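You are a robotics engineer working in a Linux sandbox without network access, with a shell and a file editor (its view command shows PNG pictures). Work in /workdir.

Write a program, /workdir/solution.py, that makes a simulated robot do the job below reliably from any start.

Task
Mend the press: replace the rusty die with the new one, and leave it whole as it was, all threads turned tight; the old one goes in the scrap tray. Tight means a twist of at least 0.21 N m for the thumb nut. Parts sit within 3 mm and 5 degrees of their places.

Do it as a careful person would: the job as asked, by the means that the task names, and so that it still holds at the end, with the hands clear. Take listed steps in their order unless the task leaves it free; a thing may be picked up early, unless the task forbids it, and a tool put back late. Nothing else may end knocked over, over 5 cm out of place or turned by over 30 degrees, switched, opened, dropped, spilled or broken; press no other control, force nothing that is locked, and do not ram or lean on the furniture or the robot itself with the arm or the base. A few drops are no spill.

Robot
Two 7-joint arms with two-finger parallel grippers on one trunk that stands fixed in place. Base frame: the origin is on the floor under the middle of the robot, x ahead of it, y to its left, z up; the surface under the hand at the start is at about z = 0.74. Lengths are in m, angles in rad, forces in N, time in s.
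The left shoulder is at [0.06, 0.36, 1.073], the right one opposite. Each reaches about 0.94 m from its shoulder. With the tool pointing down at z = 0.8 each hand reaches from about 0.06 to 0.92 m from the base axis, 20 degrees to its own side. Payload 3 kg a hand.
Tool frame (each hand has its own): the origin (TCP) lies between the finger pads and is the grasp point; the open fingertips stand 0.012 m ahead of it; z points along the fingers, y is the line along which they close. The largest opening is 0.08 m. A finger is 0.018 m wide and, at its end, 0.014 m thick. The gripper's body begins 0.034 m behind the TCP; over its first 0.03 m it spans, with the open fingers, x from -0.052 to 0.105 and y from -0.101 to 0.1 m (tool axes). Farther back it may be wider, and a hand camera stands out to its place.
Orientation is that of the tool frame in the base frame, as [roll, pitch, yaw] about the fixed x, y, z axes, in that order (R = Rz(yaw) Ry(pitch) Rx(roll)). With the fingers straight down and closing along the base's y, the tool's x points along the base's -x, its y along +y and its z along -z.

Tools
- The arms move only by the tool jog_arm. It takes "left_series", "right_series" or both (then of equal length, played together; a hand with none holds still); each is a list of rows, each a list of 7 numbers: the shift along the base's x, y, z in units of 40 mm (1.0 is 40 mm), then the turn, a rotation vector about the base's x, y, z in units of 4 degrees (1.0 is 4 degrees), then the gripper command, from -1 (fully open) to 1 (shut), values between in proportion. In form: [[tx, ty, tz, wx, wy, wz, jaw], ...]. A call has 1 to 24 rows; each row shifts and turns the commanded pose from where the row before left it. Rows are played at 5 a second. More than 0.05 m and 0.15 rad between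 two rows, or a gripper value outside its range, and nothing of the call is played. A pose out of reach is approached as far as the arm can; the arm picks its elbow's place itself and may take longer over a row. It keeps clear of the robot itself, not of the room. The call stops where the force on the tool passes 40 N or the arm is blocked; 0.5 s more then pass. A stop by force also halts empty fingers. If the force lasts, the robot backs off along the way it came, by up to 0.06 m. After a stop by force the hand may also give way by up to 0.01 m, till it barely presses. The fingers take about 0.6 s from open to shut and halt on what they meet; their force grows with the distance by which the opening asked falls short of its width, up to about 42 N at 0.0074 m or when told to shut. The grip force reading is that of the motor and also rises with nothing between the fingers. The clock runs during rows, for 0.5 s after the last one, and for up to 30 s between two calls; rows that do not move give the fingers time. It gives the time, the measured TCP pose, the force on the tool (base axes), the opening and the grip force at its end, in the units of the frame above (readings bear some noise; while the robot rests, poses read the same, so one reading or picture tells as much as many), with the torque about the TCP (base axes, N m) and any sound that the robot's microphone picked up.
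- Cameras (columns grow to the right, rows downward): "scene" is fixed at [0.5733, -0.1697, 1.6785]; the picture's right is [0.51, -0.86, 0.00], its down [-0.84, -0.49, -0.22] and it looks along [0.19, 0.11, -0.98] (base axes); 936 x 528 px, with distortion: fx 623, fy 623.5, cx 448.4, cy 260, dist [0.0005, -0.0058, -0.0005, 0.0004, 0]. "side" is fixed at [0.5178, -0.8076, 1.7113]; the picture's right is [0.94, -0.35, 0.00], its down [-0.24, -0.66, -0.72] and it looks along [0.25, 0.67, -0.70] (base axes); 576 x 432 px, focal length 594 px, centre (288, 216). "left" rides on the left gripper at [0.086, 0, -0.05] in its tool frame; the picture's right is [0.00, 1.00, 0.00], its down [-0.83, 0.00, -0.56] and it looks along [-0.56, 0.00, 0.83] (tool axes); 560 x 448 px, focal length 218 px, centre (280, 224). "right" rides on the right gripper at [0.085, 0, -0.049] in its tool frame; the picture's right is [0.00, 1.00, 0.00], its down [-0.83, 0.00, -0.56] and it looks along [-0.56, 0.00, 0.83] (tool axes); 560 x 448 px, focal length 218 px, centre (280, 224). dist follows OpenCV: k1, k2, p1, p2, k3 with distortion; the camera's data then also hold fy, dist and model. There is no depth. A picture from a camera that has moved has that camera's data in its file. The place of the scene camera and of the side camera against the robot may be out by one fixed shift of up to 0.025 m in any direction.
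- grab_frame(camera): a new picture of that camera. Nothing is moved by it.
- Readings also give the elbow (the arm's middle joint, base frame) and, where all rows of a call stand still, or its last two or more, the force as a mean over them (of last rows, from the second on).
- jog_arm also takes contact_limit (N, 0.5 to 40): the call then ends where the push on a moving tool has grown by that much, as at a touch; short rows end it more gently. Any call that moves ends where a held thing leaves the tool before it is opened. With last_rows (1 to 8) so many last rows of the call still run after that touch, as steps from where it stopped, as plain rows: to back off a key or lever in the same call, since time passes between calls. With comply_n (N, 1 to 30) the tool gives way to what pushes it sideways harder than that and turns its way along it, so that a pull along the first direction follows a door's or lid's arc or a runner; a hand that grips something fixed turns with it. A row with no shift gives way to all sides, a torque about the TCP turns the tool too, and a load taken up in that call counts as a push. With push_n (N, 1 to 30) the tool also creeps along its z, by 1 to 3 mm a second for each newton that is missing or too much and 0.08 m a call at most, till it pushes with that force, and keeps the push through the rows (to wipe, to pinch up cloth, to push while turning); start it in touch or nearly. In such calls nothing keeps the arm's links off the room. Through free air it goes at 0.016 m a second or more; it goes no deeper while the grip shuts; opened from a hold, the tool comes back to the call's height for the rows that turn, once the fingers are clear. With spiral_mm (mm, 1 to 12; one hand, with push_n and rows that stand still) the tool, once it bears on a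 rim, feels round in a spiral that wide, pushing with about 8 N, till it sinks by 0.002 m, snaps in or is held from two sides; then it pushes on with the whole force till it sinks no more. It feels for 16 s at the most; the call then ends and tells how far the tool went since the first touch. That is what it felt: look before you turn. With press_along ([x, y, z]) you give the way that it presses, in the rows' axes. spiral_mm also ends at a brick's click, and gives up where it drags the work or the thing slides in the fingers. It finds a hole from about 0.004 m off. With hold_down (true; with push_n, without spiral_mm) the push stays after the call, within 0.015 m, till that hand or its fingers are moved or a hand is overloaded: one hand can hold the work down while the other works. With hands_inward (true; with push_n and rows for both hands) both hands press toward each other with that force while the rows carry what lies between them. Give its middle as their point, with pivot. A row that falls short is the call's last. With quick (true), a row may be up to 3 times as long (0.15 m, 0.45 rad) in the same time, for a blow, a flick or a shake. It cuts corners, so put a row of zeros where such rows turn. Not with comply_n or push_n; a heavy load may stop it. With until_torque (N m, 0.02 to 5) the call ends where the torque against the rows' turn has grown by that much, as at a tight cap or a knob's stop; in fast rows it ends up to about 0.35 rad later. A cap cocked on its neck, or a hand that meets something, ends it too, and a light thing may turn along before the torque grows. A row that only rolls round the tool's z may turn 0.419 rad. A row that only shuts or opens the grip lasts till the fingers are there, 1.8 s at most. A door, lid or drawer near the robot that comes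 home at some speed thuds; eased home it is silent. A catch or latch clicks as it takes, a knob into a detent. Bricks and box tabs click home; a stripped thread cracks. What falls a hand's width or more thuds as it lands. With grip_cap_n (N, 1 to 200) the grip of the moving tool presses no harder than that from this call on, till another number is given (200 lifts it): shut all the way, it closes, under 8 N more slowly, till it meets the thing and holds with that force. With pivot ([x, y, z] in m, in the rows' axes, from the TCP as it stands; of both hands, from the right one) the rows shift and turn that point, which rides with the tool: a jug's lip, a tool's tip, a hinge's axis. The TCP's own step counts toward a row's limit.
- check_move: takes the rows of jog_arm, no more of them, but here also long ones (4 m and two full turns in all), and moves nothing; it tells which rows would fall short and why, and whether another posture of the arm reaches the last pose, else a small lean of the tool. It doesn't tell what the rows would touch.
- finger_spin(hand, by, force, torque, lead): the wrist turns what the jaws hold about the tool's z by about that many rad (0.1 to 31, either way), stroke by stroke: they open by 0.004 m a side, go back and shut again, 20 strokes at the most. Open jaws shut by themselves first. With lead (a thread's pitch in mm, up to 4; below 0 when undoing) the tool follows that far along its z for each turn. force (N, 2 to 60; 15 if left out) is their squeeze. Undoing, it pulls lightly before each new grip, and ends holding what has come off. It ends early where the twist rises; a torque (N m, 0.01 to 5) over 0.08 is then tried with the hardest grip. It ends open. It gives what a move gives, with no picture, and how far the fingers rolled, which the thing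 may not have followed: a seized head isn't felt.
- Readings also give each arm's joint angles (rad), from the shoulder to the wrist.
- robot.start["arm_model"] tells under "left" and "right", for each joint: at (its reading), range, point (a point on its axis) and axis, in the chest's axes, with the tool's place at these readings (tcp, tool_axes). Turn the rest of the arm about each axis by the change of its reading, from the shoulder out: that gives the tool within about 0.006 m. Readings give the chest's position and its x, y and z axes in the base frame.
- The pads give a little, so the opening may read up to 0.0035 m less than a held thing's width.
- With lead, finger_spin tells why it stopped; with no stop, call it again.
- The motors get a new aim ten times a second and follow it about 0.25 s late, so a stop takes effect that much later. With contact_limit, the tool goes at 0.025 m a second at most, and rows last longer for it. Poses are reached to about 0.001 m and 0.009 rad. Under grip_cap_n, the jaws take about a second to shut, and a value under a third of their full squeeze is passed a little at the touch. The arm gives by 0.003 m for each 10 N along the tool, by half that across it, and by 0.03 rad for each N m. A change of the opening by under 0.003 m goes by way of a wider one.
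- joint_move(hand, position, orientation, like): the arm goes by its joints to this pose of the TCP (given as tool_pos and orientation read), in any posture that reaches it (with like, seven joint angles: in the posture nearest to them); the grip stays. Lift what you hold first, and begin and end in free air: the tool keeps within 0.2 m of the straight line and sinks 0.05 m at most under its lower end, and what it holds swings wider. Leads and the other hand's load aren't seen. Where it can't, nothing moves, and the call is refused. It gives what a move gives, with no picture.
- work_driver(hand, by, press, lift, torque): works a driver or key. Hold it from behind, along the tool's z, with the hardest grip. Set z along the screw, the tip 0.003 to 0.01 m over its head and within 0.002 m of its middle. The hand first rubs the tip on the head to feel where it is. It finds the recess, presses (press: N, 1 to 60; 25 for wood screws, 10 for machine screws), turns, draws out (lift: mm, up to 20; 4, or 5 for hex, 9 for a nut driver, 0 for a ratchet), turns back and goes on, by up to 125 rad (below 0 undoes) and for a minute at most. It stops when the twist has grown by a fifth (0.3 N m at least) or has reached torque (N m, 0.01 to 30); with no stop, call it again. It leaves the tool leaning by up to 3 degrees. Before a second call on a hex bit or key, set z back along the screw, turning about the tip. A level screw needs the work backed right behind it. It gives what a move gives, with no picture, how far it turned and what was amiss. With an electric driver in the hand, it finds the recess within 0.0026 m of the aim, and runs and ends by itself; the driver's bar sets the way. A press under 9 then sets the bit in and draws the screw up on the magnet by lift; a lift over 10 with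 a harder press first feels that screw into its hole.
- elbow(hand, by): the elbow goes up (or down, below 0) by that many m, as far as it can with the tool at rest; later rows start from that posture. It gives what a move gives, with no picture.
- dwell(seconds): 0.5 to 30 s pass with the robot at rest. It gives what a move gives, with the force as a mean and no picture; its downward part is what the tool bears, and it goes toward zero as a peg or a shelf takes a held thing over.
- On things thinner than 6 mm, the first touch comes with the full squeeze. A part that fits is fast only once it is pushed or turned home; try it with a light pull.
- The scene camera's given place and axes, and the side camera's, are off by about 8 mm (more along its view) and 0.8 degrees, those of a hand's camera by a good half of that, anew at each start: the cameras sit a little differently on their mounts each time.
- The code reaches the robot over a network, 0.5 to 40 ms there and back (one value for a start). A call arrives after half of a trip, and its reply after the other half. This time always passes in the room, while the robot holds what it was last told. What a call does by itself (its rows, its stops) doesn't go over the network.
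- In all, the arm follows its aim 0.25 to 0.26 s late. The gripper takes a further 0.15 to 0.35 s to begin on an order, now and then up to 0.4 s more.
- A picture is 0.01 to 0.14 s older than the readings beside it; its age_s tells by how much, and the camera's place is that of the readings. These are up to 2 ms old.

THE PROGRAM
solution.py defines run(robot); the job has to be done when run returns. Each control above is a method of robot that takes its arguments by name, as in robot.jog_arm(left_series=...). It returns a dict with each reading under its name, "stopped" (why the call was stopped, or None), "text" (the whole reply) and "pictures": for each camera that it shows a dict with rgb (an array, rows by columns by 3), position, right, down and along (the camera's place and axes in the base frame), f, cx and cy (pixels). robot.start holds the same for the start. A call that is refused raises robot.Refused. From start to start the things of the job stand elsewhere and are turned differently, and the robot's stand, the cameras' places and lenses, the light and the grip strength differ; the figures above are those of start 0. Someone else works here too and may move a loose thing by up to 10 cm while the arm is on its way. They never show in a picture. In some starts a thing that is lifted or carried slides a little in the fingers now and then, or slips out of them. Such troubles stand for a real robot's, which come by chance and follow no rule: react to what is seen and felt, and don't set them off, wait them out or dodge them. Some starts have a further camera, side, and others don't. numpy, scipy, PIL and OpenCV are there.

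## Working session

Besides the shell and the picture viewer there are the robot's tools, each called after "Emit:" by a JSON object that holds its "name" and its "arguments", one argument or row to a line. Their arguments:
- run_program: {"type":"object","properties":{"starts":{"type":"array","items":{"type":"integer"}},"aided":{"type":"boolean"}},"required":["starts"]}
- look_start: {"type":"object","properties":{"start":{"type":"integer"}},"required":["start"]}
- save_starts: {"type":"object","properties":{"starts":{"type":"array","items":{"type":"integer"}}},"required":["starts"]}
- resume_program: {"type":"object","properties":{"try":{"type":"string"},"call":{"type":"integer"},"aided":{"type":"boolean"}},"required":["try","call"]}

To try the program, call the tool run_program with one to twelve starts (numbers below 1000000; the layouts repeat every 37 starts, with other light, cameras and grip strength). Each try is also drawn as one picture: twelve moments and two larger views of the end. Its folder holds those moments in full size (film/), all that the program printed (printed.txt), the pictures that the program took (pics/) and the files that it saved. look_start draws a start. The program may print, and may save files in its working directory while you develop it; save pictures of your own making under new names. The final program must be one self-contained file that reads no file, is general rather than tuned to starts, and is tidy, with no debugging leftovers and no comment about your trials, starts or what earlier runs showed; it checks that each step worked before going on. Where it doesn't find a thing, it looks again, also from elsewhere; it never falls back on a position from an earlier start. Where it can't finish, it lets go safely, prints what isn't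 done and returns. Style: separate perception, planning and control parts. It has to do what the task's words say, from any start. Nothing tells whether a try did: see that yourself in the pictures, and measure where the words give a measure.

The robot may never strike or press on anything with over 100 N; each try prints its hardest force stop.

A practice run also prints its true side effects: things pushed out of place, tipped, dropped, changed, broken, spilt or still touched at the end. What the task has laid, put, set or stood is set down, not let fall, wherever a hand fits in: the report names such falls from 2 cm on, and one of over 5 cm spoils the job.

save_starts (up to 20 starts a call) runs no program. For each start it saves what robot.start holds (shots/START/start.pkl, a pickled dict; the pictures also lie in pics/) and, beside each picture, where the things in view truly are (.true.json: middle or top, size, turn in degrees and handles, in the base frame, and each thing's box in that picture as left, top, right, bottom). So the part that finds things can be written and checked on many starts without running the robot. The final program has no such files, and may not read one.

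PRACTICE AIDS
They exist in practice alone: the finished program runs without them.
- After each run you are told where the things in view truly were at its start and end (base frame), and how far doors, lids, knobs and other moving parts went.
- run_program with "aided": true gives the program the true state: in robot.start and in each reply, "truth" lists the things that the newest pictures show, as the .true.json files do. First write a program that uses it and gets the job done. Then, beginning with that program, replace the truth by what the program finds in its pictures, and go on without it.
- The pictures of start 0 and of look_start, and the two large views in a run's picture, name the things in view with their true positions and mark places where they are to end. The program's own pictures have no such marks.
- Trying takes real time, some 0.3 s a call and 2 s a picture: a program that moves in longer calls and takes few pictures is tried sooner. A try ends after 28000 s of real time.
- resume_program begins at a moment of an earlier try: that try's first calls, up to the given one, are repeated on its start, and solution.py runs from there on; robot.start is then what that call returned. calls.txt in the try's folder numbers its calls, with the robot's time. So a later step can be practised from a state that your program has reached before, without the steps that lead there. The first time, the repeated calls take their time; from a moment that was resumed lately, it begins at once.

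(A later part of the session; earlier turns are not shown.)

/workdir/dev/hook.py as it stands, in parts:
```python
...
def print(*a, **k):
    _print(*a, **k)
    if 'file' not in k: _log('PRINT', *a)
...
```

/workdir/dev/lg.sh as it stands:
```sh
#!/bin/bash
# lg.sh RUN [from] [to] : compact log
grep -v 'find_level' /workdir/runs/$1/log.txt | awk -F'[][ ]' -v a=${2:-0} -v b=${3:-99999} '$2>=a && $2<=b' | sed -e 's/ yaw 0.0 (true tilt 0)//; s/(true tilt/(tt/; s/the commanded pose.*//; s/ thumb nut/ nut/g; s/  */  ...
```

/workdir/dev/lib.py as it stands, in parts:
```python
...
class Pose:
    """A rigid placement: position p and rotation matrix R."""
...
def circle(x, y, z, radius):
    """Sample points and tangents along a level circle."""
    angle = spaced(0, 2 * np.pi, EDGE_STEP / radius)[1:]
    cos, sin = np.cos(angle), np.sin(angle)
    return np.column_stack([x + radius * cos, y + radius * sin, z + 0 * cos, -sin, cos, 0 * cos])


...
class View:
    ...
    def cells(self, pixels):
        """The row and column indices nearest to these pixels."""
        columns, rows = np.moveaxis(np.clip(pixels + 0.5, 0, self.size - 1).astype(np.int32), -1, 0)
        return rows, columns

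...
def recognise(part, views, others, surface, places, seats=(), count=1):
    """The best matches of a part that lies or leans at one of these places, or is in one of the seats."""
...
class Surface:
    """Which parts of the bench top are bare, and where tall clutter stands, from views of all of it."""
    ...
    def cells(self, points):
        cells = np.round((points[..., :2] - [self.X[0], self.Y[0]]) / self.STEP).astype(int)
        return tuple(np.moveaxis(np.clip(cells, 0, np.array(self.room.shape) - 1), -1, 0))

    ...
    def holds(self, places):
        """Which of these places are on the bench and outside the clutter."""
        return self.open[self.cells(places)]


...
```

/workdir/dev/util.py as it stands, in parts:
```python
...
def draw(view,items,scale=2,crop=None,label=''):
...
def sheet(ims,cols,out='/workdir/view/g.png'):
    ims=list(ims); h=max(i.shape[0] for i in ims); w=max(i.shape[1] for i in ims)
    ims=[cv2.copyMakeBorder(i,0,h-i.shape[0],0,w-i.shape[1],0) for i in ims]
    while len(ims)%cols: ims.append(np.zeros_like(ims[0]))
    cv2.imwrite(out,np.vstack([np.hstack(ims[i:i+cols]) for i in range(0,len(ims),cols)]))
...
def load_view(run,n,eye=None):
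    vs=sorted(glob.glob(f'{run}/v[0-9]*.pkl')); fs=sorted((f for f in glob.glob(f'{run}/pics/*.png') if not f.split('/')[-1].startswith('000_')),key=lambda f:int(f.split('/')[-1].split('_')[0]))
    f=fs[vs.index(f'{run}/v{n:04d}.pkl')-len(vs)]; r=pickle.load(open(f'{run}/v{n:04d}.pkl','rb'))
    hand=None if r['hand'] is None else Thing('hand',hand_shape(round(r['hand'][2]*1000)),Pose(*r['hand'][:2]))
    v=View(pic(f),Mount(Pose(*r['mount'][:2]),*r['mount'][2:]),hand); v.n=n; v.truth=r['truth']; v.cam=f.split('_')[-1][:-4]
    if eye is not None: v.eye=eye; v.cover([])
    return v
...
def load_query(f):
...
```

```bash
cd /workdir && W=260 dev/lg.sh 036_start153 0 30; W=260 dev/lg.sh 036_start153 175 290; echo; W=260 dev/lg.sh 036_start154 0 30;  W=260 dev/lg.sh 036_start154 118 250
```

```text
[0 0s] ===== survey [] real 0
[27 56s] calibrate n 11 press [0.7679 -0.065 0.7398] yaw 0.04 misfit 0.22 left [4. 2.9 3.1] [0.5 0.1 0.3] [-1.1 0.8 0.6] right [-1.2 -0.1 4.8] [0.3 -0.2 -0.4] [1.1 -0.8 -0.6] scene [-0.8 3.1 16.7] [-0.2 -0.3 -0. ] [0. 0. -0.] (0.6s)
[27 56s] calibrate n 11 press [0.7679 -0.065 0.7398] yaw 0.04 misfit 0.21 left [4. 2.9 3. ] [0.5 0.1 0.3] [-1.1 0.8 0.6] right [-1.2 -0.1 4.8] [0.3 -0.2 -0.4] [1.1 -0.8 -0.6] scene [-0.7 3.2 16.7] [-0.1 -0.3 -0. ] [0. 0. -0.] (0.8s)
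[27 56s] calibrate n 11 press [0.7679 -0.065 0.7398] yaw 0.04 misfit 0.21 left [4. 2.9 3. ] [0.5 0.1 0.3] [-1.1 0.8 0.6] right [-1.2 -0.1 4.8] [0.3 -0.2 -0.4] [1.1 -0.8 -0.6] scene [-0.7 3.2 16.7] [-0.1 -0.3 -0. ] [0. 0. -0.] (0.9s)
[27 56s] recognise new die [3, 6, 8] 0.40/0.34 [0.7288 -0.079 0.7704] yaw 8.8 tilt 113.7 ERR [-133.2 -81. 17.4] yaw 7.8 (tt 0) ; 0.35/0.31 [0.8527 0.0021 0.7533] yaw 1.2 tilt 0.0 ERR [-9.3 0.1 0.3] yaw 0.2 (true tilt 0) (85.1s)
[27 56s] ===== take_off ['right nut'] real 189
[177 369s] recognise new die [175, 177] 0.28/0.27 [0.7586 -0.0601 0.7749] yaw -48.1 tilt 175.4 ERR [-103.4 -62.1 21.9] yaw -49.1 (tt 0) (26.5s)
[183 385s] recognise new die [179, 181, 183] 0.22/0.19 [0.8568 -0.0001 0.7569] yaw -12.0 tilt 8.5 ERR [-5.2 -2.1 3.9] yaw -13.0 (tt 0) (10.6s)
[192 411s] recognise new die [186, 189, 191] 0.52/0.50 [0.7668 -0.0645 0.7728] yaw 72.2 tilt 151.9 ERR [-95.2 -66.5 19.8] yaw 71.2 (tt 0) ; 0.35/0.32 [0.7876 0.1164 0.7607] yaw -91.7 tilt 30.6 ERR [-74.4 114.4 7.7] yaw 87.3 (true tilt 0) (47.8s)
[196 436s] recognise new die [194, 196] 0.27/0.24 [0.8569 0.0018 0.7593] yaw -178.9 tilt 47.7 ERR [-5.1 -0.2 6.3] yaw 0.1 (tt 0) (16.5s)
[204 460s] recognise new die [199, 201, 204] 0.29/0.27 [0.8555 0.0016 0.7533] yaw 2.2 tilt 0.0 ERR [-6.5 -0.4 0.3] yaw 1.2 (tt 0) (18.1s)
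[214 481s] recognise new die [206, 208, 210, 212, 214] 0.30/0.26 [0.8553 0.0017 0.7533] yaw 2.5 tilt 0.0 ERR [-6.7 -0.3 0.3] yaw 1.5 (tt 0) (14.3s)
[218 495s] recognise new die [216, 218] 0.22/0.21 [0.7438 0.0301 0.7648] yaw 89.6 tilt 90.0 ERR [-118.2 28.1 11.8] yaw 88.6 (tt 0) (7.6s)
[226 513s] recognise new die [220, 223, 225] 0.34/0.32 [0.8527 0.0021 0.7533] yaw 0.8 tilt 0.0 ERR [-9.3 0.1 0.3] yaw -0.2 (tt 0) ; 0.28/0.27 [0.8484 0.1094 0.7649] yaw -94.7 tilt 46.0 ERR [-13.6 107.4 11.9] yaw 84.3 (true tilt 0) (22.1s)
[230 540s] recognise new die [228, 230] 0.30/0.28 [0.7716 -0.0536 0.7762] yaw 5.5 tilt 77.3 ERR [-90.4 -55.6 23.2] yaw 4.5 (tt 0) (7.7s)
[237 564s] recognise new die [233, 235, 237] 0.28/0.25 [0.8553 -0.0032 0.7533] yaw -178.7 tilt 0.0 ERR [-6.7 -5.2 0.3] yaw 0.3 (tt 0) (13.8s)
[247 587s] recognise new die [239, 241, 243, 245, 247] 0.25/0.25 [0.8546 0.0022 0.7533] yaw 4.4 tilt 0.0 ERR [-7.4 0.2 0.3] yaw 3.4 (tt 0) (13.3s)
[252 609s] recognise new die [250, 252] 0.22/0.21 [0.8776 -0.0139 0.7657] yaw 159.3 tilt 62.5 ERR [15.6 -15.9 12.7] yaw -21.7 (tt 0) (7.8s)
[260 625s] recognise new die [254, 257, 259] 0.32/0.28 [0.8696 -0.0077 0.7533] yaw -13.1 tilt 0.0 ERR [7.6 -9.7 0.3] yaw -14.1 (tt 0) ; 0.31/0.30 [0.6886 -0.4202 0.7873] yaw 46.5 tilt 180.0 ERR [-173.4 -422.2 34.3] yaw 45.5 (true tilt 0) (16.2s)
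[264 650s] recognise new die [262, 264] 0.28/0.25 [0.8551 0.0016 0.7533] yaw 180.0 tilt 0.0 ERR [-6.9 -0.4 0.3] yaw -1.0 (tt 0) (6.0s)
[272 675s] recognise new die [268, 270, 272] 0.25/0.24 [0.8555 0.0016 0.7533] yaw 7.2 tilt 0.0 ERR [-6.5 -0.4 0.3] yaw 6.2 (tt 0) (8.9s)
[278 694s] recognise new die [276, 278] 0.23/0.20 [0.8101 -0.3678 0.7755] yaw 43.9 tilt 22.5 ERR [-51.9 -369.8 22.5] yaw 42.9 (tt 0) (6.3s)
[278 694s] PRINT Stopped: the new die is not to be seen. Not done: fit the new die; put the bridge back; screw the right nut on tight; screw the left nut on tight.
[279 703s] END real 774

[0 0s] ===== survey [] real 0
[27 55s] calibrate n 11 press [0.7677 -0.1151 0.7404] yaw 0.13 misfit 0.47 left [-2.2 4. -6.2] [0.2 0.7 -0.1] [-0.8 -1. 0.8] right [-1.1 -1.6 6.3] [-0.3 0.3 -0.3] [0.8 1. -0.8] scene [11.3 -13.2 1. ] [-0.5 0.1 0.5] [0. -0. 0.] (0.6s)
[27 55s] calibrate n 11 press [0.7678 -0.1152 0.7401] yaw 0.11 misfit 0.32 left [-2.2 4. -6.2] [0.2 0.7 -0.1] [-0.6 -1. 0.5] right [-0.8 -2.1 7.3] [-0.5 0.3 -0.3] [0.6 1.1 -0.5] scene [11.4 -13.5 1.3] [-0.5 0.1 0.5] [0. -0. 0.] (0.8s)
[27 55s] calibrate n 11 press [0.7678 -0.1152 0.7401] yaw 0.12 misfit 0.32 left [-2.2 4. -6.2] [0.2 0.7 -0.1] [-0.6 -1. 0.5] right [-0.8 -2.1 7.4] [-0.5 0.2 -0.3] [0.6 1.1 -0.5] scene [11.4 -13.5 1.3] [-0.5 0.1 0.5] [0. -0. 0.] (0.8s)
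[27 55s] recognise new die [3, 6, 8] 0.59/0.52 [0.8762 -0.1461 0.7536] yaw -36.3 tilt 0.0 ERR [0.2 -0.1 0.6] yaw 0.7 (tt 0) ; 0.28/0.31 [0.7915 0.064 0.7576] yaw -88.2 tilt 0.0 ERR [-84.5 210. 4.6] yaw -51.2 (true tilt 0) (93.7s)
[27 55s] ===== take_off ['right nut'] real 176
[126 264s] best_placing left nut [0.6977 0.07 0.7556] att [0. -0. -151.] tilt 0 yaw -61 
[126 264s] STRESS drop left nut
[127 268s] PRINT Trouble: the left nut slipped out of the fingers.
[135 284s] recognise left nut [133, 135] 0.33/0.25 [0.7669 -0.0233 0.7591] yaw -153.5 tilt 180.0 ERR [3.9 1.7 -7.9] yaw 0.0 (tt 90) (3.3s)
[143 307s] recognise left nut [138, 140, 143] 0.59/0.54 [0.7627 -0.0249 0.7669] yaw 103.0 tilt 90.0 ERR [-0.3 0.1 -0.1] yaw 0.0 (tt 90) (4.7s)
[143 307s] best_any_grasp None (87.5s)
[143 307s] dragging left nut right [0.768 -0.0237 0.796 ] att [-23. -11. 115.] by [-0.02 0.0346 0. ] (3.9s)
[146 340s] NOTE jog_arm {} stops so far: 1, the hardest at 47 N | stopped in row 1 (right hand): the force on the tool passed its limit at 47 N (the readings are from after the stop); 
[146 341s] PRINT Trouble: the right arm was stopped on its way.
[151 347s] recognise left nut [149, 151] 0.27/0.24 [0.8684 0.083 0.7511] yaw 9.6 tilt 0.0 ERR [105.4 108. -15.9] yaw 0.0 (tt 90) (7.2s)
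[159 366s] recognise left nut [155, 157, 159] 0.22/0.17 [0.8132 -0.0135 0.7591] yaw -140.0 tilt 180.0 ERR [50.2 11.5 -7.9] yaw 0.0 (tt 90) (5.0s)
[167 387s] recognise left nut [161, 164, 166] 0.33/0.29 [0.724 -0.094 0.7591] yaw -148.4 tilt 180.0 ERR [-39. -69. -7.9] yaw 0.0 (tt 90) ; 0.27/0.26 [0.7869 0.0785 0.7511] yaw -6.4 tilt 0.0 ERR [23.9 103.5 -15.9] yaw 0.0 (true tilt 90) (25.3s)
[172 406s] recognise left nut [169, 172] 0.58/0.48 [0.7636 -0.0232 0.7669] yaw 101.7 tilt 90.0 ERR [0.6 1.8 -0.1] yaw 0.0 (tt 90) (3.3s)
[179 421s] recognise left nut [174, 177, 179] 0.25/0.18 [0.7645 -0.0242 0.7591] yaw -136.0 tilt 180.0 ERR [1.5 0.8 -7.9] yaw 0.0 (tt 90) (12.6s)
[184 438s] recognise left nut [182, 184] 0.29/0.28 [0.8056 0.0003 0.7526] yaw -57.6 tilt 40.2 ERR [42.6 25.3 -14.4] yaw 0.0 (tt 90) (5.3s)
[190 450s] recognise left nut [186, 188, 190] 0.29/0.29 [0.7667 -0.0247 0.7675] yaw -74.5 tilt 141.6 ERR [3.7 0.3 0.5] yaw 0.0 (tt 90) (12.9s)
[201 478s] recognise left nut [193, 195, 197, 199, 201] 0.22/0.15 [0.7841 0.0811 0.7511] yaw -135.9 tilt 180.0 ERR [21.1 106.1 -15.9] yaw 0.0 (tt 90) (11.0s)
[211 503s] recognise left nut [205, 208, 210] 0.41/0.37 [0.7683 -0.0237 0.7591] yaw -145.5 tilt 180.0 ERR [5.3 1.3 -7.9] yaw 0.0 (tt 90) ; 0.32/0.00 [0.7726 -0.0246 0.8111] yaw 6.7 tilt 0.0 ERR [9.6 0.4 44.1] yaw 0.0 (true tilt 90) (5.5s)
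[215 516s] recognise left nut [213, 215] 0.54/0.53 [0.7627 -0.0209 0.7669] yaw -73.1 tilt 90.0 ERR [-0.3 4.1 -0.1] yaw 0.0 (tt 90) (3.5s)
[222 530s] recognise left nut [217, 220, 222] 0.28/0.27 [0.762 -0.0252 0.7636] yaw 68.1 tilt 159.1 ERR [-1. -0.2 -3.4] yaw 0.0 (tt 90) (7.1s)
[232 550s] recognise left nut [224, 226, 228, 230, 232] 0.28/0.26 [0.7622 -0.0222 0.7629] yaw 15.1 tilt 159.7 ERR [-0.8 2.8 -4.1] yaw 0.0 (tt 90) (9.7s)
[236 561s] recognise left nut [234, 236] 0.27/0.25 [0.8382 0.0706 0.7575] yaw -29.3 tilt 101.0 ERR [75.2 95.6 -9.5] yaw 0.0 (tt 90) (6.9s)
[243 580s] recognise left nut [239, 241, 243] 0.55/0.47 [0.7616 -0.0263 0.7668] yaw 125.9 tilt 91.2 ERR [-1.4 -1.3 -0.2] yaw 0.0 (tt 90) (4.0s)
```

View /workdir/runs/036_start153/film.png

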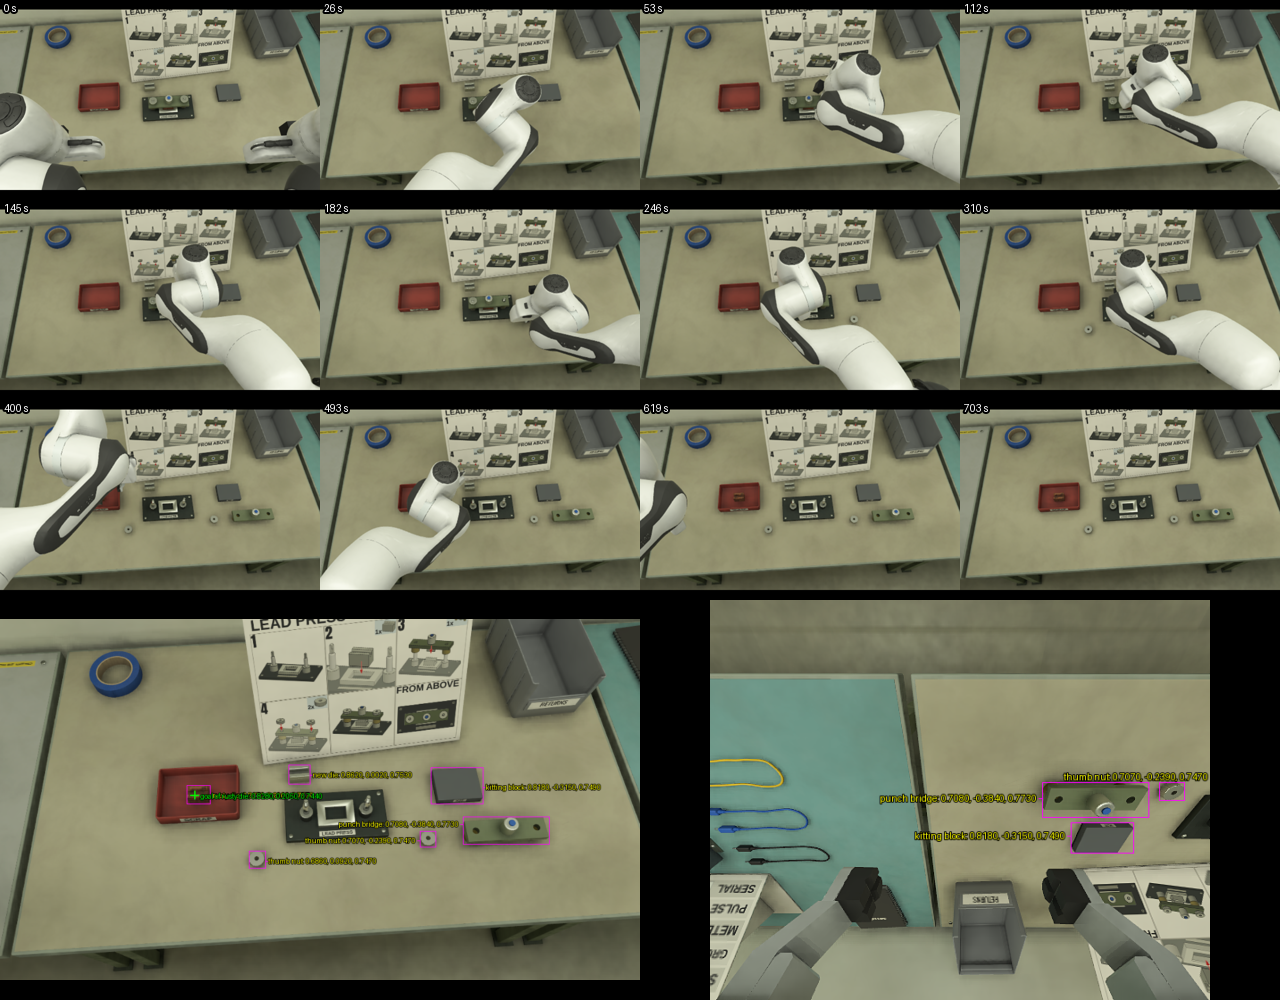

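```bash
cd /workdir && cat > dev/t23.py <<'EOF'
from util import *
ims=[]
for run in sys.argv[1:]:
    st=pickle.load(open(sorted(glob.glob(run+'/state*.pkl'))[-1],'rb')); S=Surface.__new__(Surface); S.__dict__.update(st['surface'])
    im=np.zeros(S.open.shape+(3,),np.uint8); im[...,1]=S.open*120; im[...,2]=S.plain*120; im[...,0]=(S.room>0)*160
    im=cv2.resize(im,None,fx=4,fy=4,interpolation=cv2.INTER_NEAREST)
    v=load_view(run,3)
    for x in v.truth:
        i,j=S.cells(np.array(x['centre'])); cv2.circle(im,(int(j*4+2),int(i*4+2)),3,(0,255,255) if x['name']!='new die' else (0,0,255),-1)
    ims.append(im[::-1,::-1].copy())
    print(run,'open at die',[S.holds(np.array(x['centre'])) for x in v.truth if x['name']=='new die'])
    ims.append(np.hstack([draw(load_view(run,n),[],scale=1) for n in (3,6)]))
sheet(ims,1)
EOF
python3 dev/t23.py runs/036_start153
```

```text
Traceback (most recent call last):
  File "/workdir/dev/t23.py", line 9, in <module>
    i,j=S.cells(np.array(x['centre'])); cv2.circle(im,(int(j*4+2),int(i*4+2)),3,(0,255,255) if x['name']!='new die' else (0,0,255),-1)
                         ~^^^^^^^^^^
KeyError: 'centre'
```

View /workdir/view/g.png

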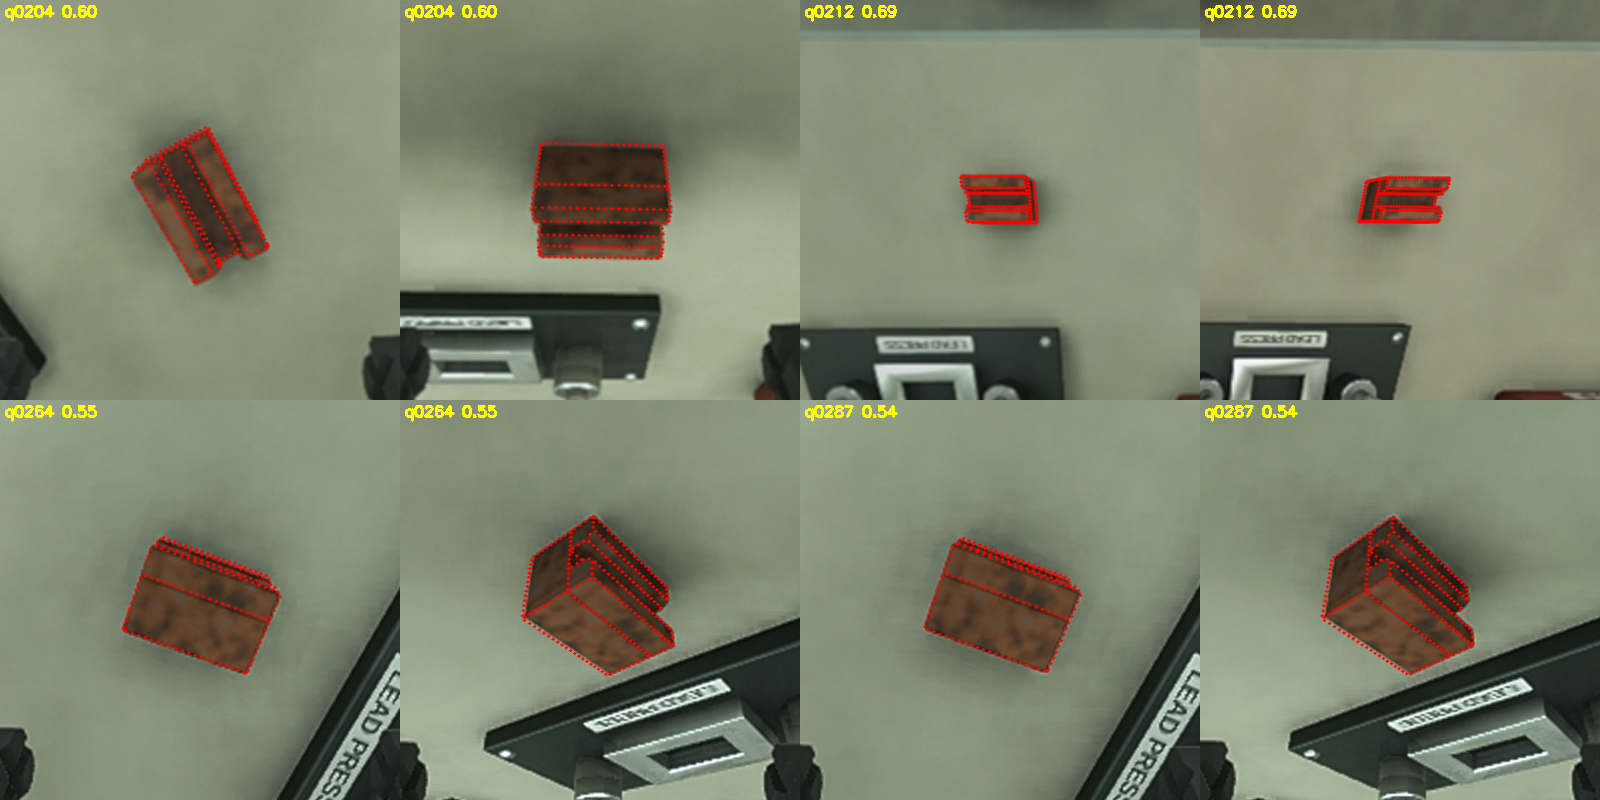

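```bash
cd /workdir && sed -i "s/    for x in v.truth:/    for x in [x for x in v.truth if 'centre' in x]:/" dev/t23.py && python3 dev/t23.py runs/036_start153
```

```text
runs/036_start153 open at die [np.False_]
```

View /workdir/view/g.png

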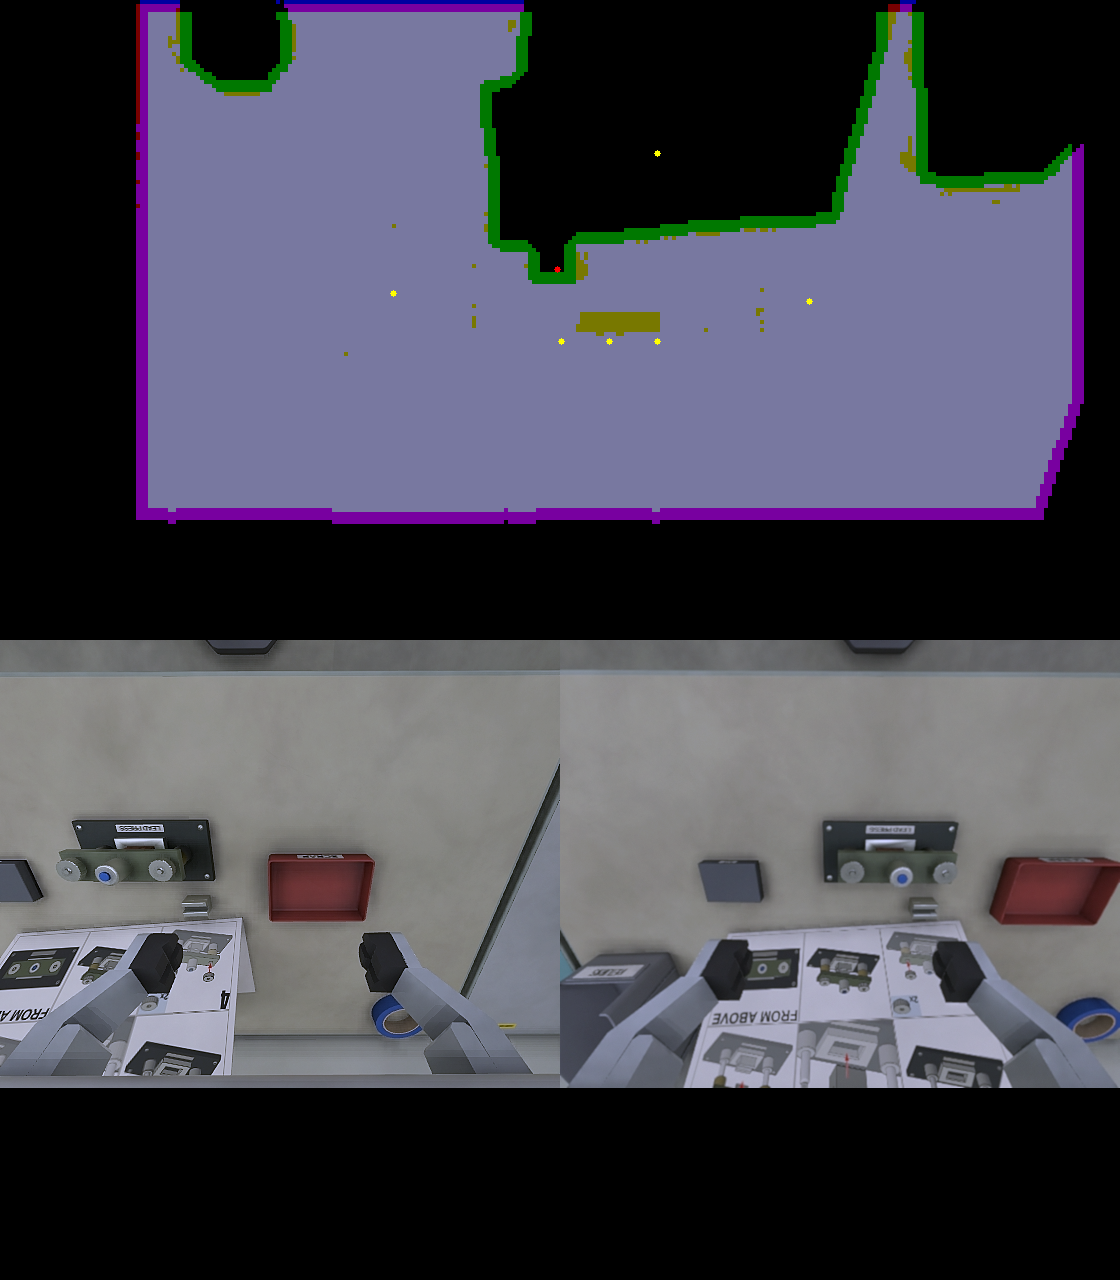

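Emit:
{"name": "save_starts", "arguments": {
  "starts": [200,201,202,203,204,205,206,207,208,209,210,211,212,213,214,215,216,217,218,219]
}}

```text
shots/200: start.pkl, pics/000_scene.true.json, pics/000_right.true.json, pics/000_left.true.json, pics/000_side.true.json
shots/201: start.pkl, pics/000_scene.true.json, pics/000_right.true.json, pics/000_left.true.json, pics/000_side.true.json
shots/202: start.pkl, pics/000_scene.true.json, pics/000_right.true.json, pics/000_left.true.json, pics/000_side.true.json
shots/203: start.pkl, pics/000_scene.true.json, pics/000_right.true.json, pics/000_left.true.json, pics/000_side.true.json
shots/204: start.pkl, pics/000_scene.true.json, pics/000_right.true.json, pics/000_left.true.json, pics/000_side.true.json
shots/205: start.pkl, pics/000_scene.true.json, pics/000_right.true.json, pics/000_left.true.json, pics/000_side.true.json
shots/206: start.pkl, pics/000_scene.true.json, pics/000_right.true.json, pics/000_left.true.json, pics/000_side.true.json
shots/207: start.pkl, pics/000_scene.true.json, pics/000_right.true.json, pics/000_left.true.json, pics/000_side.true.json
shots/208: start.pkl, pics/000_scene.true.json, pics/000_right.true.json, pics/000_left.true.json, pics/000_side.true.json
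shots/209: start.pkl, pics/000_scene.true.json, pics/000_right.true.json, pics/000_left.true.json, pics/000_side.true.json
shots/210: start.pkl, pics/000_scene.true.json, pics/000_right.true.json, pics/000_left.true.json, pics/000_side.true.json
shots/211: start.pkl, pics/000_scene.true.json, pics/000_right.true.json, pics/000_left.true.json, pics/000_side.true.json
shots/212: start.pkl, pics/000_scene.true.json, pics/000_right.true.json, pics/000_left.true.json, pics/000_side.true.json
shots/213: start.pkl, pics/000_scene.true.json, pics/000_right.true.json, pics/000_left.true.json, pics/000_side.true.json
shots/214: start.pkl, pics/000_scene.true.json, pics/000_right.true.json, pics/000_left.true.json, pics/000_side.true.json
shots/215: start.pkl, pics/000_scene.true.json, pics/000_right.true.json, pics/000_left.true.json, pics/000_side.true.json
shots/216: start.pkl, pics/000_scene.true.json, pics/000_right.true.json, pics/000_left.true.json, pics/000_side.true.json
shots/217: start.pkl, pics/000_scene.true.json, pics/000_right.true.json, pics/000_left.true.json, pics/000_side.true.json
shots/218: start.pkl, pics/000_scene.true.json, pics/000_right.true.json, pics/000_left.true.json, pics/000_side.true.json
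shots/219: start.pkl, pics/000_scene.true.json, pics/000_right.true.json, pics/000_left.true.json, pics/000_side.true.json
```

```bash
cd /workdir && ls shots | tr '\n' ' '; ls shots/200 shots/200/pics; python3 - <<'EOF'
import json,glob
for f in sorted(glob.glob('shots/200/pics/*.true.json'))[:3]:
    d=json.load(open(f)); d=d['things'] if isinstance(d,dict) else d
    print(f); 
    for x in d: print('   ',{k:v for k,v in x.items() if k not in('box',)})
EOF
```

```text
0 1 10 11 12 13 14 15 16 17 18 19 2 20 200 201 202 203 204 205 206 207 208 209 21 210 211 212 213 214 215 216 217 218 219 22 23 24 25 26 27 28 29 3 30 31 32 33 34 35 36 4 5 6 7 8 9 shots/200:
pics
start.pkl

shots/200/pics:
000_left.json
000_left.png
000_left.true.json
000_right.json
000_right.png
000_right.true.json
000_scene.json
000_scene.png
000_scene.true.json
000_side.json
000_side.png
000_side.true.json
shots/200/pics/000_left.true.json
    {'name': 'new die', 'centre': [0.883, -0.303, 0.753], 'size': [0.04, 0.026, 0.027], 'yaw': -46.0, 'tilt': 0, 'foot_top_z': [0.74, 0.767]}
    {'name': 'punch bridge', 'centre': [0.768, -0.015, 0.807], 'size': [0.152, 0.042, 0.066], 'yaw': -90.0, 'tilt': 0, 'foot_top_z': [0.774, 0.84]}
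    {'name': 'thumb nut', 'centre': [0.768, 0.043, 0.815], 'size': [0.03, 0.03, 0.014], 'yaw': -90.0, 'tilt': 0, 'foot_top_z': [0.808, 0.822]}
    {'name': 'thumb nut', 'centre': [0.768, -0.073, 0.815], 'size': [0.03, 0.03, 0.014], 'yaw': -90.0, 'tilt': 0, 'foot_top_z': [0.808, 0.822]}
    {'name': 'rusty die', 'centre': [0.768, -0.015, 0.765], 'size': [0.04, 0.026, 0.027], 'yaw': -90.0, 'tilt': 0, 'foot_top_z': [0.752, 0.779]}
    {'name': 'former scrap', 'top': [0.828, 0.255, 0.744], 'size': [0.154, 0.104], 'yaw': -90.0}
    {'name': 'scrap tray', 'centre': [0.828, 0.255, 0.756], 'size': [0.16, 0.11, 0.032], 'yaw': -90.0, 'tilt': 0, 'foot_top_z': [0.74, 0.772]}
    {'name': 'kitting block', 'centre': [0.818, -0.265, 0.749], 'size': [0.09, 0.07, 0.018], 'yaw': -90.0, 'tilt': 0, 'foot_top_z': [0.74, 0.758]}
shots/200/pics/000_right.true.json
    {'name': 'new die', 'centre': [0.883, -0.303, 0.753], 'size': [0.04, 0.026, 0.027], 'yaw': -46.0, 'tilt': 0, 'foot_top_z': [0.74, 0.767]}
    {'name': 'punch bridge', 'centre': [0.768, -0.015, 0.807], 'size': [0.152, 0.042, 0.066], 'yaw': -90.0, 'tilt': 0, 'foot_top_z': [0.774, 0.84]}
    {'name': 'thumb nut', 'centre': [0.768, 0.043, 0.815], 'size': [0.03, 0.03, 0.014], 'yaw': -90.0, 'tilt': 0, 'foot_top_z': [0.808, 0.822]}
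    {'name': 'thumb nut', 'centre': [0.768, -0.073, 0.815], 'size': [0.03, 0.03, 0.014], 'yaw': -90.0, 'tilt': 0, 'foot_top_z': [0.808, 0.822]}
    {'name': 'rusty die', 'centre': [0.768, -0.015, 0.765], 'size': [0.04, 0.026, 0.027], 'yaw': -90.0, 'tilt': 0, 'foot_top_z': [0.752, 0.779]}
    {'name': 'former scrap', 'top': [0.828, 0.255, 0.744], 'size': [0.154, 0.104], 'yaw': -90.0}
    {'name': 'scrap tray', 'centre': [0.828, 0.255, 0.756], 'size': [0.16, 0.11, 0.032], 'yaw': -90.0, 'tilt': 0, 'foot_top_z': [0.74, 0.772]}
    {'name': 'kitting block', 'centre': [0.818, -0.265, 0.749], 'size': [0.09, 0.07, 0.018], 'yaw': -90.0, 'tilt': 0, 'foot_top_z': [0.74, 0.758]}
shots/200/pics/000_scene.true.json
    {'name': 'new die', 'centre': [0.883, -0.303, 0.753], 'size': [0.04, 0.026, 0.027], 'yaw': -46.0, 'tilt': 0, 'foot_top_z': [0.74, 0.767]}
    {'name': 'punch bridge', 'centre': [0.768, -0.015, 0.807], 'size': [0.152, 0.042, 0.066], 'yaw': -90.0, 'tilt': 0, 'foot_top_z': [0.774, 0.84]}
    {'name': 'thumb nut', 'centre': [0.768, 0.043, 0.815], 'size': [0.03, 0.03, 0.014], 'yaw': -90.0, 'tilt': 0, 'foot_top_z': [0.808, 0.822]}
    {'name': 'thumb nut', 'centre': [0.768, -0.073, 0.815], 'size': [0.03, 0.03, 0.014], 'yaw': -90.0, 'tilt': 0, 'foot_top_z': [0.808, 0.822]}
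    {'name': 'rusty die', 'centre': [0.768, -0.015, 0.765], 'size': [0.04, 0.026, 0.027], 'yaw': -90.0, 'tilt': 0, 'foot_top_z': [0.752, 0.779]}
    {'name': 'former scrap', 'top': [0.828, 0.255, 0.744], 'size': [0.154, 0.104], 'yaw': -90.0}
    {'name': 'scrap tray', 'centre': [0.828, 0.255, 0.756], 'size': [0.16, 0.11, 0.032], 'yaw': -90.0, 'tilt': 0, 'foot_top_z': [0.74, 0.772]}
    {'name': 'kitting block', 'centre': [0.818, -0.265, 0.749], 'size': [0.09, 0.07, 0.018], 'yaw': -90.0, 'tilt': 0, 'foot_top_z': [0.74, 0.758]}
```

```bash
cd /workdir && python3 - <<'EOF'
import json,glob
def get(n):
    T={}
    for f in glob.glob(f'shots/{n}/pics/*.true.json'):
        d=json.load(open(f)); d=d['things'] if isinstance(d,dict) else d
        for x in d: T[x['name']]=x
    return T
same=0
for n in range(200,220):
    a,b=get(n),get(n%37)
    if 'new die' in a and 'new die' in b: same+= a['new die']['centre']==b['new die']['centre']
print('same',same)
for n in range(37):
    T=get(n); d=T.get('new die'); 
    ex=[(k,v.get('centre'),v.get('yaw')) for k,v in T.items() if k not in ('new die','punch bridge','thumb nut','rusty die','former scrap','scrap tray','kitting block')]
    py=T['punch bridge']['centre'][1] if 'punch bridge' in T else None
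    print(n,'press y',py,'die',d and (d['centre'][0],round(d['centre'][1]-py,3),d['centre'][2],d['yaw'],d['tilt']),'block',T.get('kitting block',{}).get('centre'),ex)
EOF
```

```text
same 20
0 press y -0.115 die (0.838, -0.101, 0.758, -125.0, 30) block [0.818, -0.365, 0.749] []
1 press y -0.015 die (0.699, -0.148, 0.753, 63.0, 0) block [0.818, -0.265, 0.749] []
2 press y 0.035 die (0.742, -0.268, 0.771, -89.0, 0) block [0.767, -0.196, 0.749] []
3 press y -0.115 die (0.726, -0.15, 0.753, -34.0, 0) block [0.818, -0.365, 0.749] []
4 press y 0.035 die (0.676, -0.098, 0.753, 25.0, 0) block [0.818, -0.215, 0.749] []
5 press y -0.065 die (0.862, 0.067, 0.753, 91.0, 0) block None []
6 press y -0.115 die (0.876, -0.031, 0.753, 53.0, 0) block None []
7 press y 0.035 die (0.693, -0.177, 0.753, 30.0, 0) block None []
8 press y -0.015 die (0.8, -0.133, 0.753, 13.0, 0) block [0.818, -0.265, 0.749] []
9 press y 0.035 die (0.671, -0.065, 0.753, -121.0, 0) block None []
10 press y -0.065 die (0.718, -0.166, 0.753, -98.0, 0) block [0.818, -0.315, 0.749] []
11 press y 0.085 die (0.746, -0.165, 0.753, -129.0, 0) block None []
12 press y -0.015 die (0.699, -0.209, 0.753, 46.0, 0) block None []
13 press y 0.035 die (0.859, -0.103, 0.753, -164.0, 0) block [0.818, -0.215, 0.749] []
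14 press y -0.015 die (0.829, -0.129, 0.753, -166.0, 0) block [0.818, -0.265, 0.749] []
15 press y -0.015 die (0.883, -0.288, 0.753, -46.0, 0) block [0.818, -0.265, 0.749] []
16 press y -0.015 die (0.773, -0.329, 0.753, -4.0, 0) block None []
17 press y -0.015 die (0.685, 0.04, 0.753, 45.0, 0) block [0.818, -0.265, 0.749] []
18 press y -0.015 die (0.727, -0.172, 0.753, -5.0, 0) block [0.791, -0.239, 0.749] []
19 press y -0.015 die (0.699, -0.193, 0.753, -165.0, 0) block [0.818, -0.265, 0.749] []
20 press y -0.015 die (0.725, -0.189, 0.753, -14.0, 0) block None []
21 press y -0.115 die (0.691, -0.054, 0.753, 145.0, 0) block [0.818, -0.365, 0.749] []
22 press y -0.015 die (0.9, -0.3, 0.753, -160.0, 0) block [0.818, -0.265, 0.749] []
23 press y -0.015 die (0.753, -0.158, 0.753, -145.0, 0) block None []
24 press y -0.215 die (0.841, -0.007, 0.753, -4.0, 0) block None []
25 press y -0.015 die (0.851, 0.035, 0.753, -91.0, 0) block [0.818, -0.265, 0.749] []
26 press y -0.015 die (0.675, 0.047, 0.753, -33.0, 0) block [0.818, -0.265, 0.749] []
27 press y -0.015 die (0.676, -0.086, 0.753, -151.0, 0) block [0.818, -0.265, 0.749] []
28 press y -0.015 die (0.878, -0.169, 0.753, 57.0, 0) block None []
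29 press y -0.015 die (0.885, -0.239, 0.753, 46.0, 0) block None []
30 press y -0.015 die (0.687, -0.111, 0.753, -118.0, 0) block [0.818, -0.265, 0.749] []
31 press y -0.115 die (0.837, 0.078, 0.76, -35.0, 19) block None []
32 press y -0.015 die (0.703, -0.158, 0.753, -151.0, 0) block None []
33 press y -0.065 die (0.861, -0.117, 0.753, 24.0, 0) block [0.818, -0.315, 0.749] []
34 press y -0.015 die (0.822, -0.132, 0.753, 159.0, 0) block [0.818, -0.265, 0.749] []
35 press y 0.035 die (0.825, -0.188, 0.771, 55.0, 0) block [0.849, -0.117, 0.749] []
36 press y 0.085 die (0.809, -0.155, 0.753, 4.0, 0) block [0.818, -0.165, 0.749] []
```

```bash
cd /workdir && awk -F'[][ ]' '$2>=142 && $2<=149' runs/036_start154/moves.txt | cut -c1-300; grep -n 'dragging\|NOTE' runs/036_start154/log.txt | cut -c1-200; cat > dev/t24.py <<'EOF'
from util import *
q=load_query('runs/036_start154/q0143_rec.pkl'); part=q['part']; vs=q['views']
r=recognise(part,vs,q['others'],q['surface'],q['places'].astype(float),[Pose(*s) for s in q['seats']],1)
print(r[0].pose.p, r[0].pose.R[:,2])
pickle.dump((r[0].pose.p,r[0].pose.R),open('ev/nut154.pkl','wb'))
ims=[draw(v,[(part.shape,r[0].pose)],scale=3,crop=450) for v in vs]
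q=load_query('runs/036_start154/q0135_rec.pkl')
ims+=[draw(v,[(part.shape,r[0].pose)],scale=3,crop=450) for v in q['views']]
sheet(ims,3)
EOF
OMP_NUM_THREADS=1 python3 dev/t24.py
```

```text
[142 306.7] jog_arm r 2  [0.7445, -0.009, 0.8182] [-0.2, -0.5, 0.1] [-0.02, -0.01, 0.01] 0.0795 0.1 q 0.2 1.0 0.4 1.3 -0.9 0.9 -1.5 
[144 339.2] jog_arm r 9  [0.7664, -0.0246, 0.8225] [0.6, -0.3, -0.5] [0.01, 0.0, -0.02] 0.0 24.9 q 0.4 1.2 0.3 0.9 -0.8 1.2 -1.2 
[145 340.1] jog_arm r 2  [0.7676, -0.0243, 0.8163] [-7.6, -3.1, 20.2] [-0.32, 0.19, -0.07] 0.0 24.9 q 0.4 1.2 0.3 0.8 -0.8 1.3 -1.2 
[146 341.1] jog_arm r 1  [0.7681, -0.0236, 0.8161] [-1.2, 1.2, 4.7] [-0.02, 0.07, -0.03] 0.0 1.0 q 0.4 1.2 0.3 0.8 -0.8 1.3 -1.2 stops so far: 1, the hardest at 47 N | stopped in row 1 (right hand): the force on the tool passed its limit at 47 N (the readings are from after the stop); the commanded 
[147 342.6] jog_arm r 5  [0.7683, -0.0237, 0.8549] [-0.2, 0.1, 0.8] [0.0, 0.01, 0.0] 0.0002 0.1 q 0.4 1.1 0.3 0.9 -0.7 1.3 -1.2 stops so far: 1, the hardest at 47 N
[148 344.5] jog_arm r 6  [0.7397, -0.0104, 0.8275] [0.1, -0.5, 0.4] [0.09, 0.01, 0.02] 0.0801 0.0 q 0.2 1.0 0.4 1.3 -0.8 0.9 -1.6 stops so far: 1, the hardest at 47 N
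31:[143 307s] dragging left thumb nut right [ 0.768  -0.0237  0.796 ] att [-23. -11. 115.] by [-0.02    0.0346  0.    ] (3.9s)
32:[146 340s]   NOTE jog_arm {} stops so far: 1, the hardest at 47 N | stopped in row 1 (right hand): the force on the tool passed its limit at 47 N (the readings are from after the stop); the command
50:[254 605s] dragging left thumb nut right [ 0.7644 -0.0233  0.7957] att [-23. -11. 116.] by [-0.02    0.0346  0.    ] 
51:[258 641s]   NOTE jog_arm {} stops so far: 2, the hardest at 54 N | stopped in row 1 (right hand): the force on the tool passed its limit at 54 N (the readings are from after the stop); the command
56:[269 662s] dragging left thumb nut right [ 0.7642 -0.0233  0.7958] att [-23. -11. 116.] by [-0.02    0.0346  0.    ] 
57:[274 700s]   NOTE jog_arm {} stops so far: 3, the hardest at 54 N | stopped in row 1 (right hand): the force on the tool passed its limit at 53 N (the readings are from after the stop); the command
73:[360 901s] dragging left thumb nut right [ 0.7648 -0.0225  0.795 ] att [-23. -11. 116.] by [-0.02    0.0346  0.    ] 
74:[363 935s]   NOTE jog_arm {} stops so far: 4, the hardest at 54 N | stopped in row 1 (right hand): the force on the tool passed its limit at 41 N (the readings are from after the stop); the command
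93:[468 1194s] dragging left thumb nut right [ 0.7647 -0.0237  0.7954] att [-23. -11. 115.] by [-0.02    0.0346  0.    ] 
94:[471 1229s]   NOTE jog_arm {} stops so far: 5, the hardest at 54 N | stopped in row 1 (right hand): the force on the tool passed its limit at 45 N (the readings are from after the stop); the comman
103:[515 1335s] dragging left thumb nut right [ 0.7635 -0.0228  0.795 ] att [-23. -11. 115.] by [-0.02    0.0346  0.    ] (0.8s)
104:[520 1377s]   NOTE jog_arm {} stops so far: 6, the hardest at 54 N | stopped in row 1 (right hand): the force on the tool passed its limit at 45 N (the readings are from after the stop); the comma
118:[593 1555s] dragging left thumb nut right [ 0.7641 -0.0232  0.7958] att [-23. -11. 116.] by [-0.02    0.0346  0.    ] 
119:[597 1593s]   NOTE jog_arm {} stops so far: 7, the hardest at 54 N | stopped in row 1 (right hand): the force on the tool passed its limit at 43 N (the readings are from after the stop); the comma
135:[689 1813s] dragging left thumb nut right [ 0.7643 -0.0235  0.7961] att [-23. -11. 115.] by [-0.02    0.0346  0.    ] 
136:[694 1851s]   NOTE jog_arm {} stops so far: 8, the hardest at 54 N | stopped in row 1 (right hand): the force on the tool passed its limit at 51 N (the readings are from after the stop); the comma
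147:[741 1970s] dragging left thumb nut right [ 0.7639 -0.0225  0.7958] att [-23. -11. 116.] by [-0.02    0.0346  0.    ] 
148:[745 2009s]   NOTE jog_arm {} stops so far: 9, the hardest at 54 N | stopped in row 1 (right hand): the force on the tool passed its limit at 42 N (the readings are from after the stop); the comma
156:[781 2092s] dragging left thumb nut right [ 0.764  -0.0233  0.7964] att [-23. -11. 116.] by [-0.02    0.0346  0.    ] 
157:[784 2127s]   NOTE jog_arm {} stops so far: 10, the hardest at 54 N | stopped in row 1 (right hand): the force on the tool passed its limit at 42 N (the readings are from after the stop); the comm
173:[865 2338s] dragging left thumb nut right [ 0.764  -0.023   0.7958] att [-23. -11. 116.] by [-0.02    0.0346  0.    ] 
174:[869 2375s]   NOTE jog_arm {} stops so far: 11, the hardest at 54 N | stopped in row 1 (right hand): the force on the tool passed its limit at 50 N (the readings are from after the stop); the comm
[ 0.7627 -0.0249  0.7669] [0.9744 0.2246 0.    ]
```

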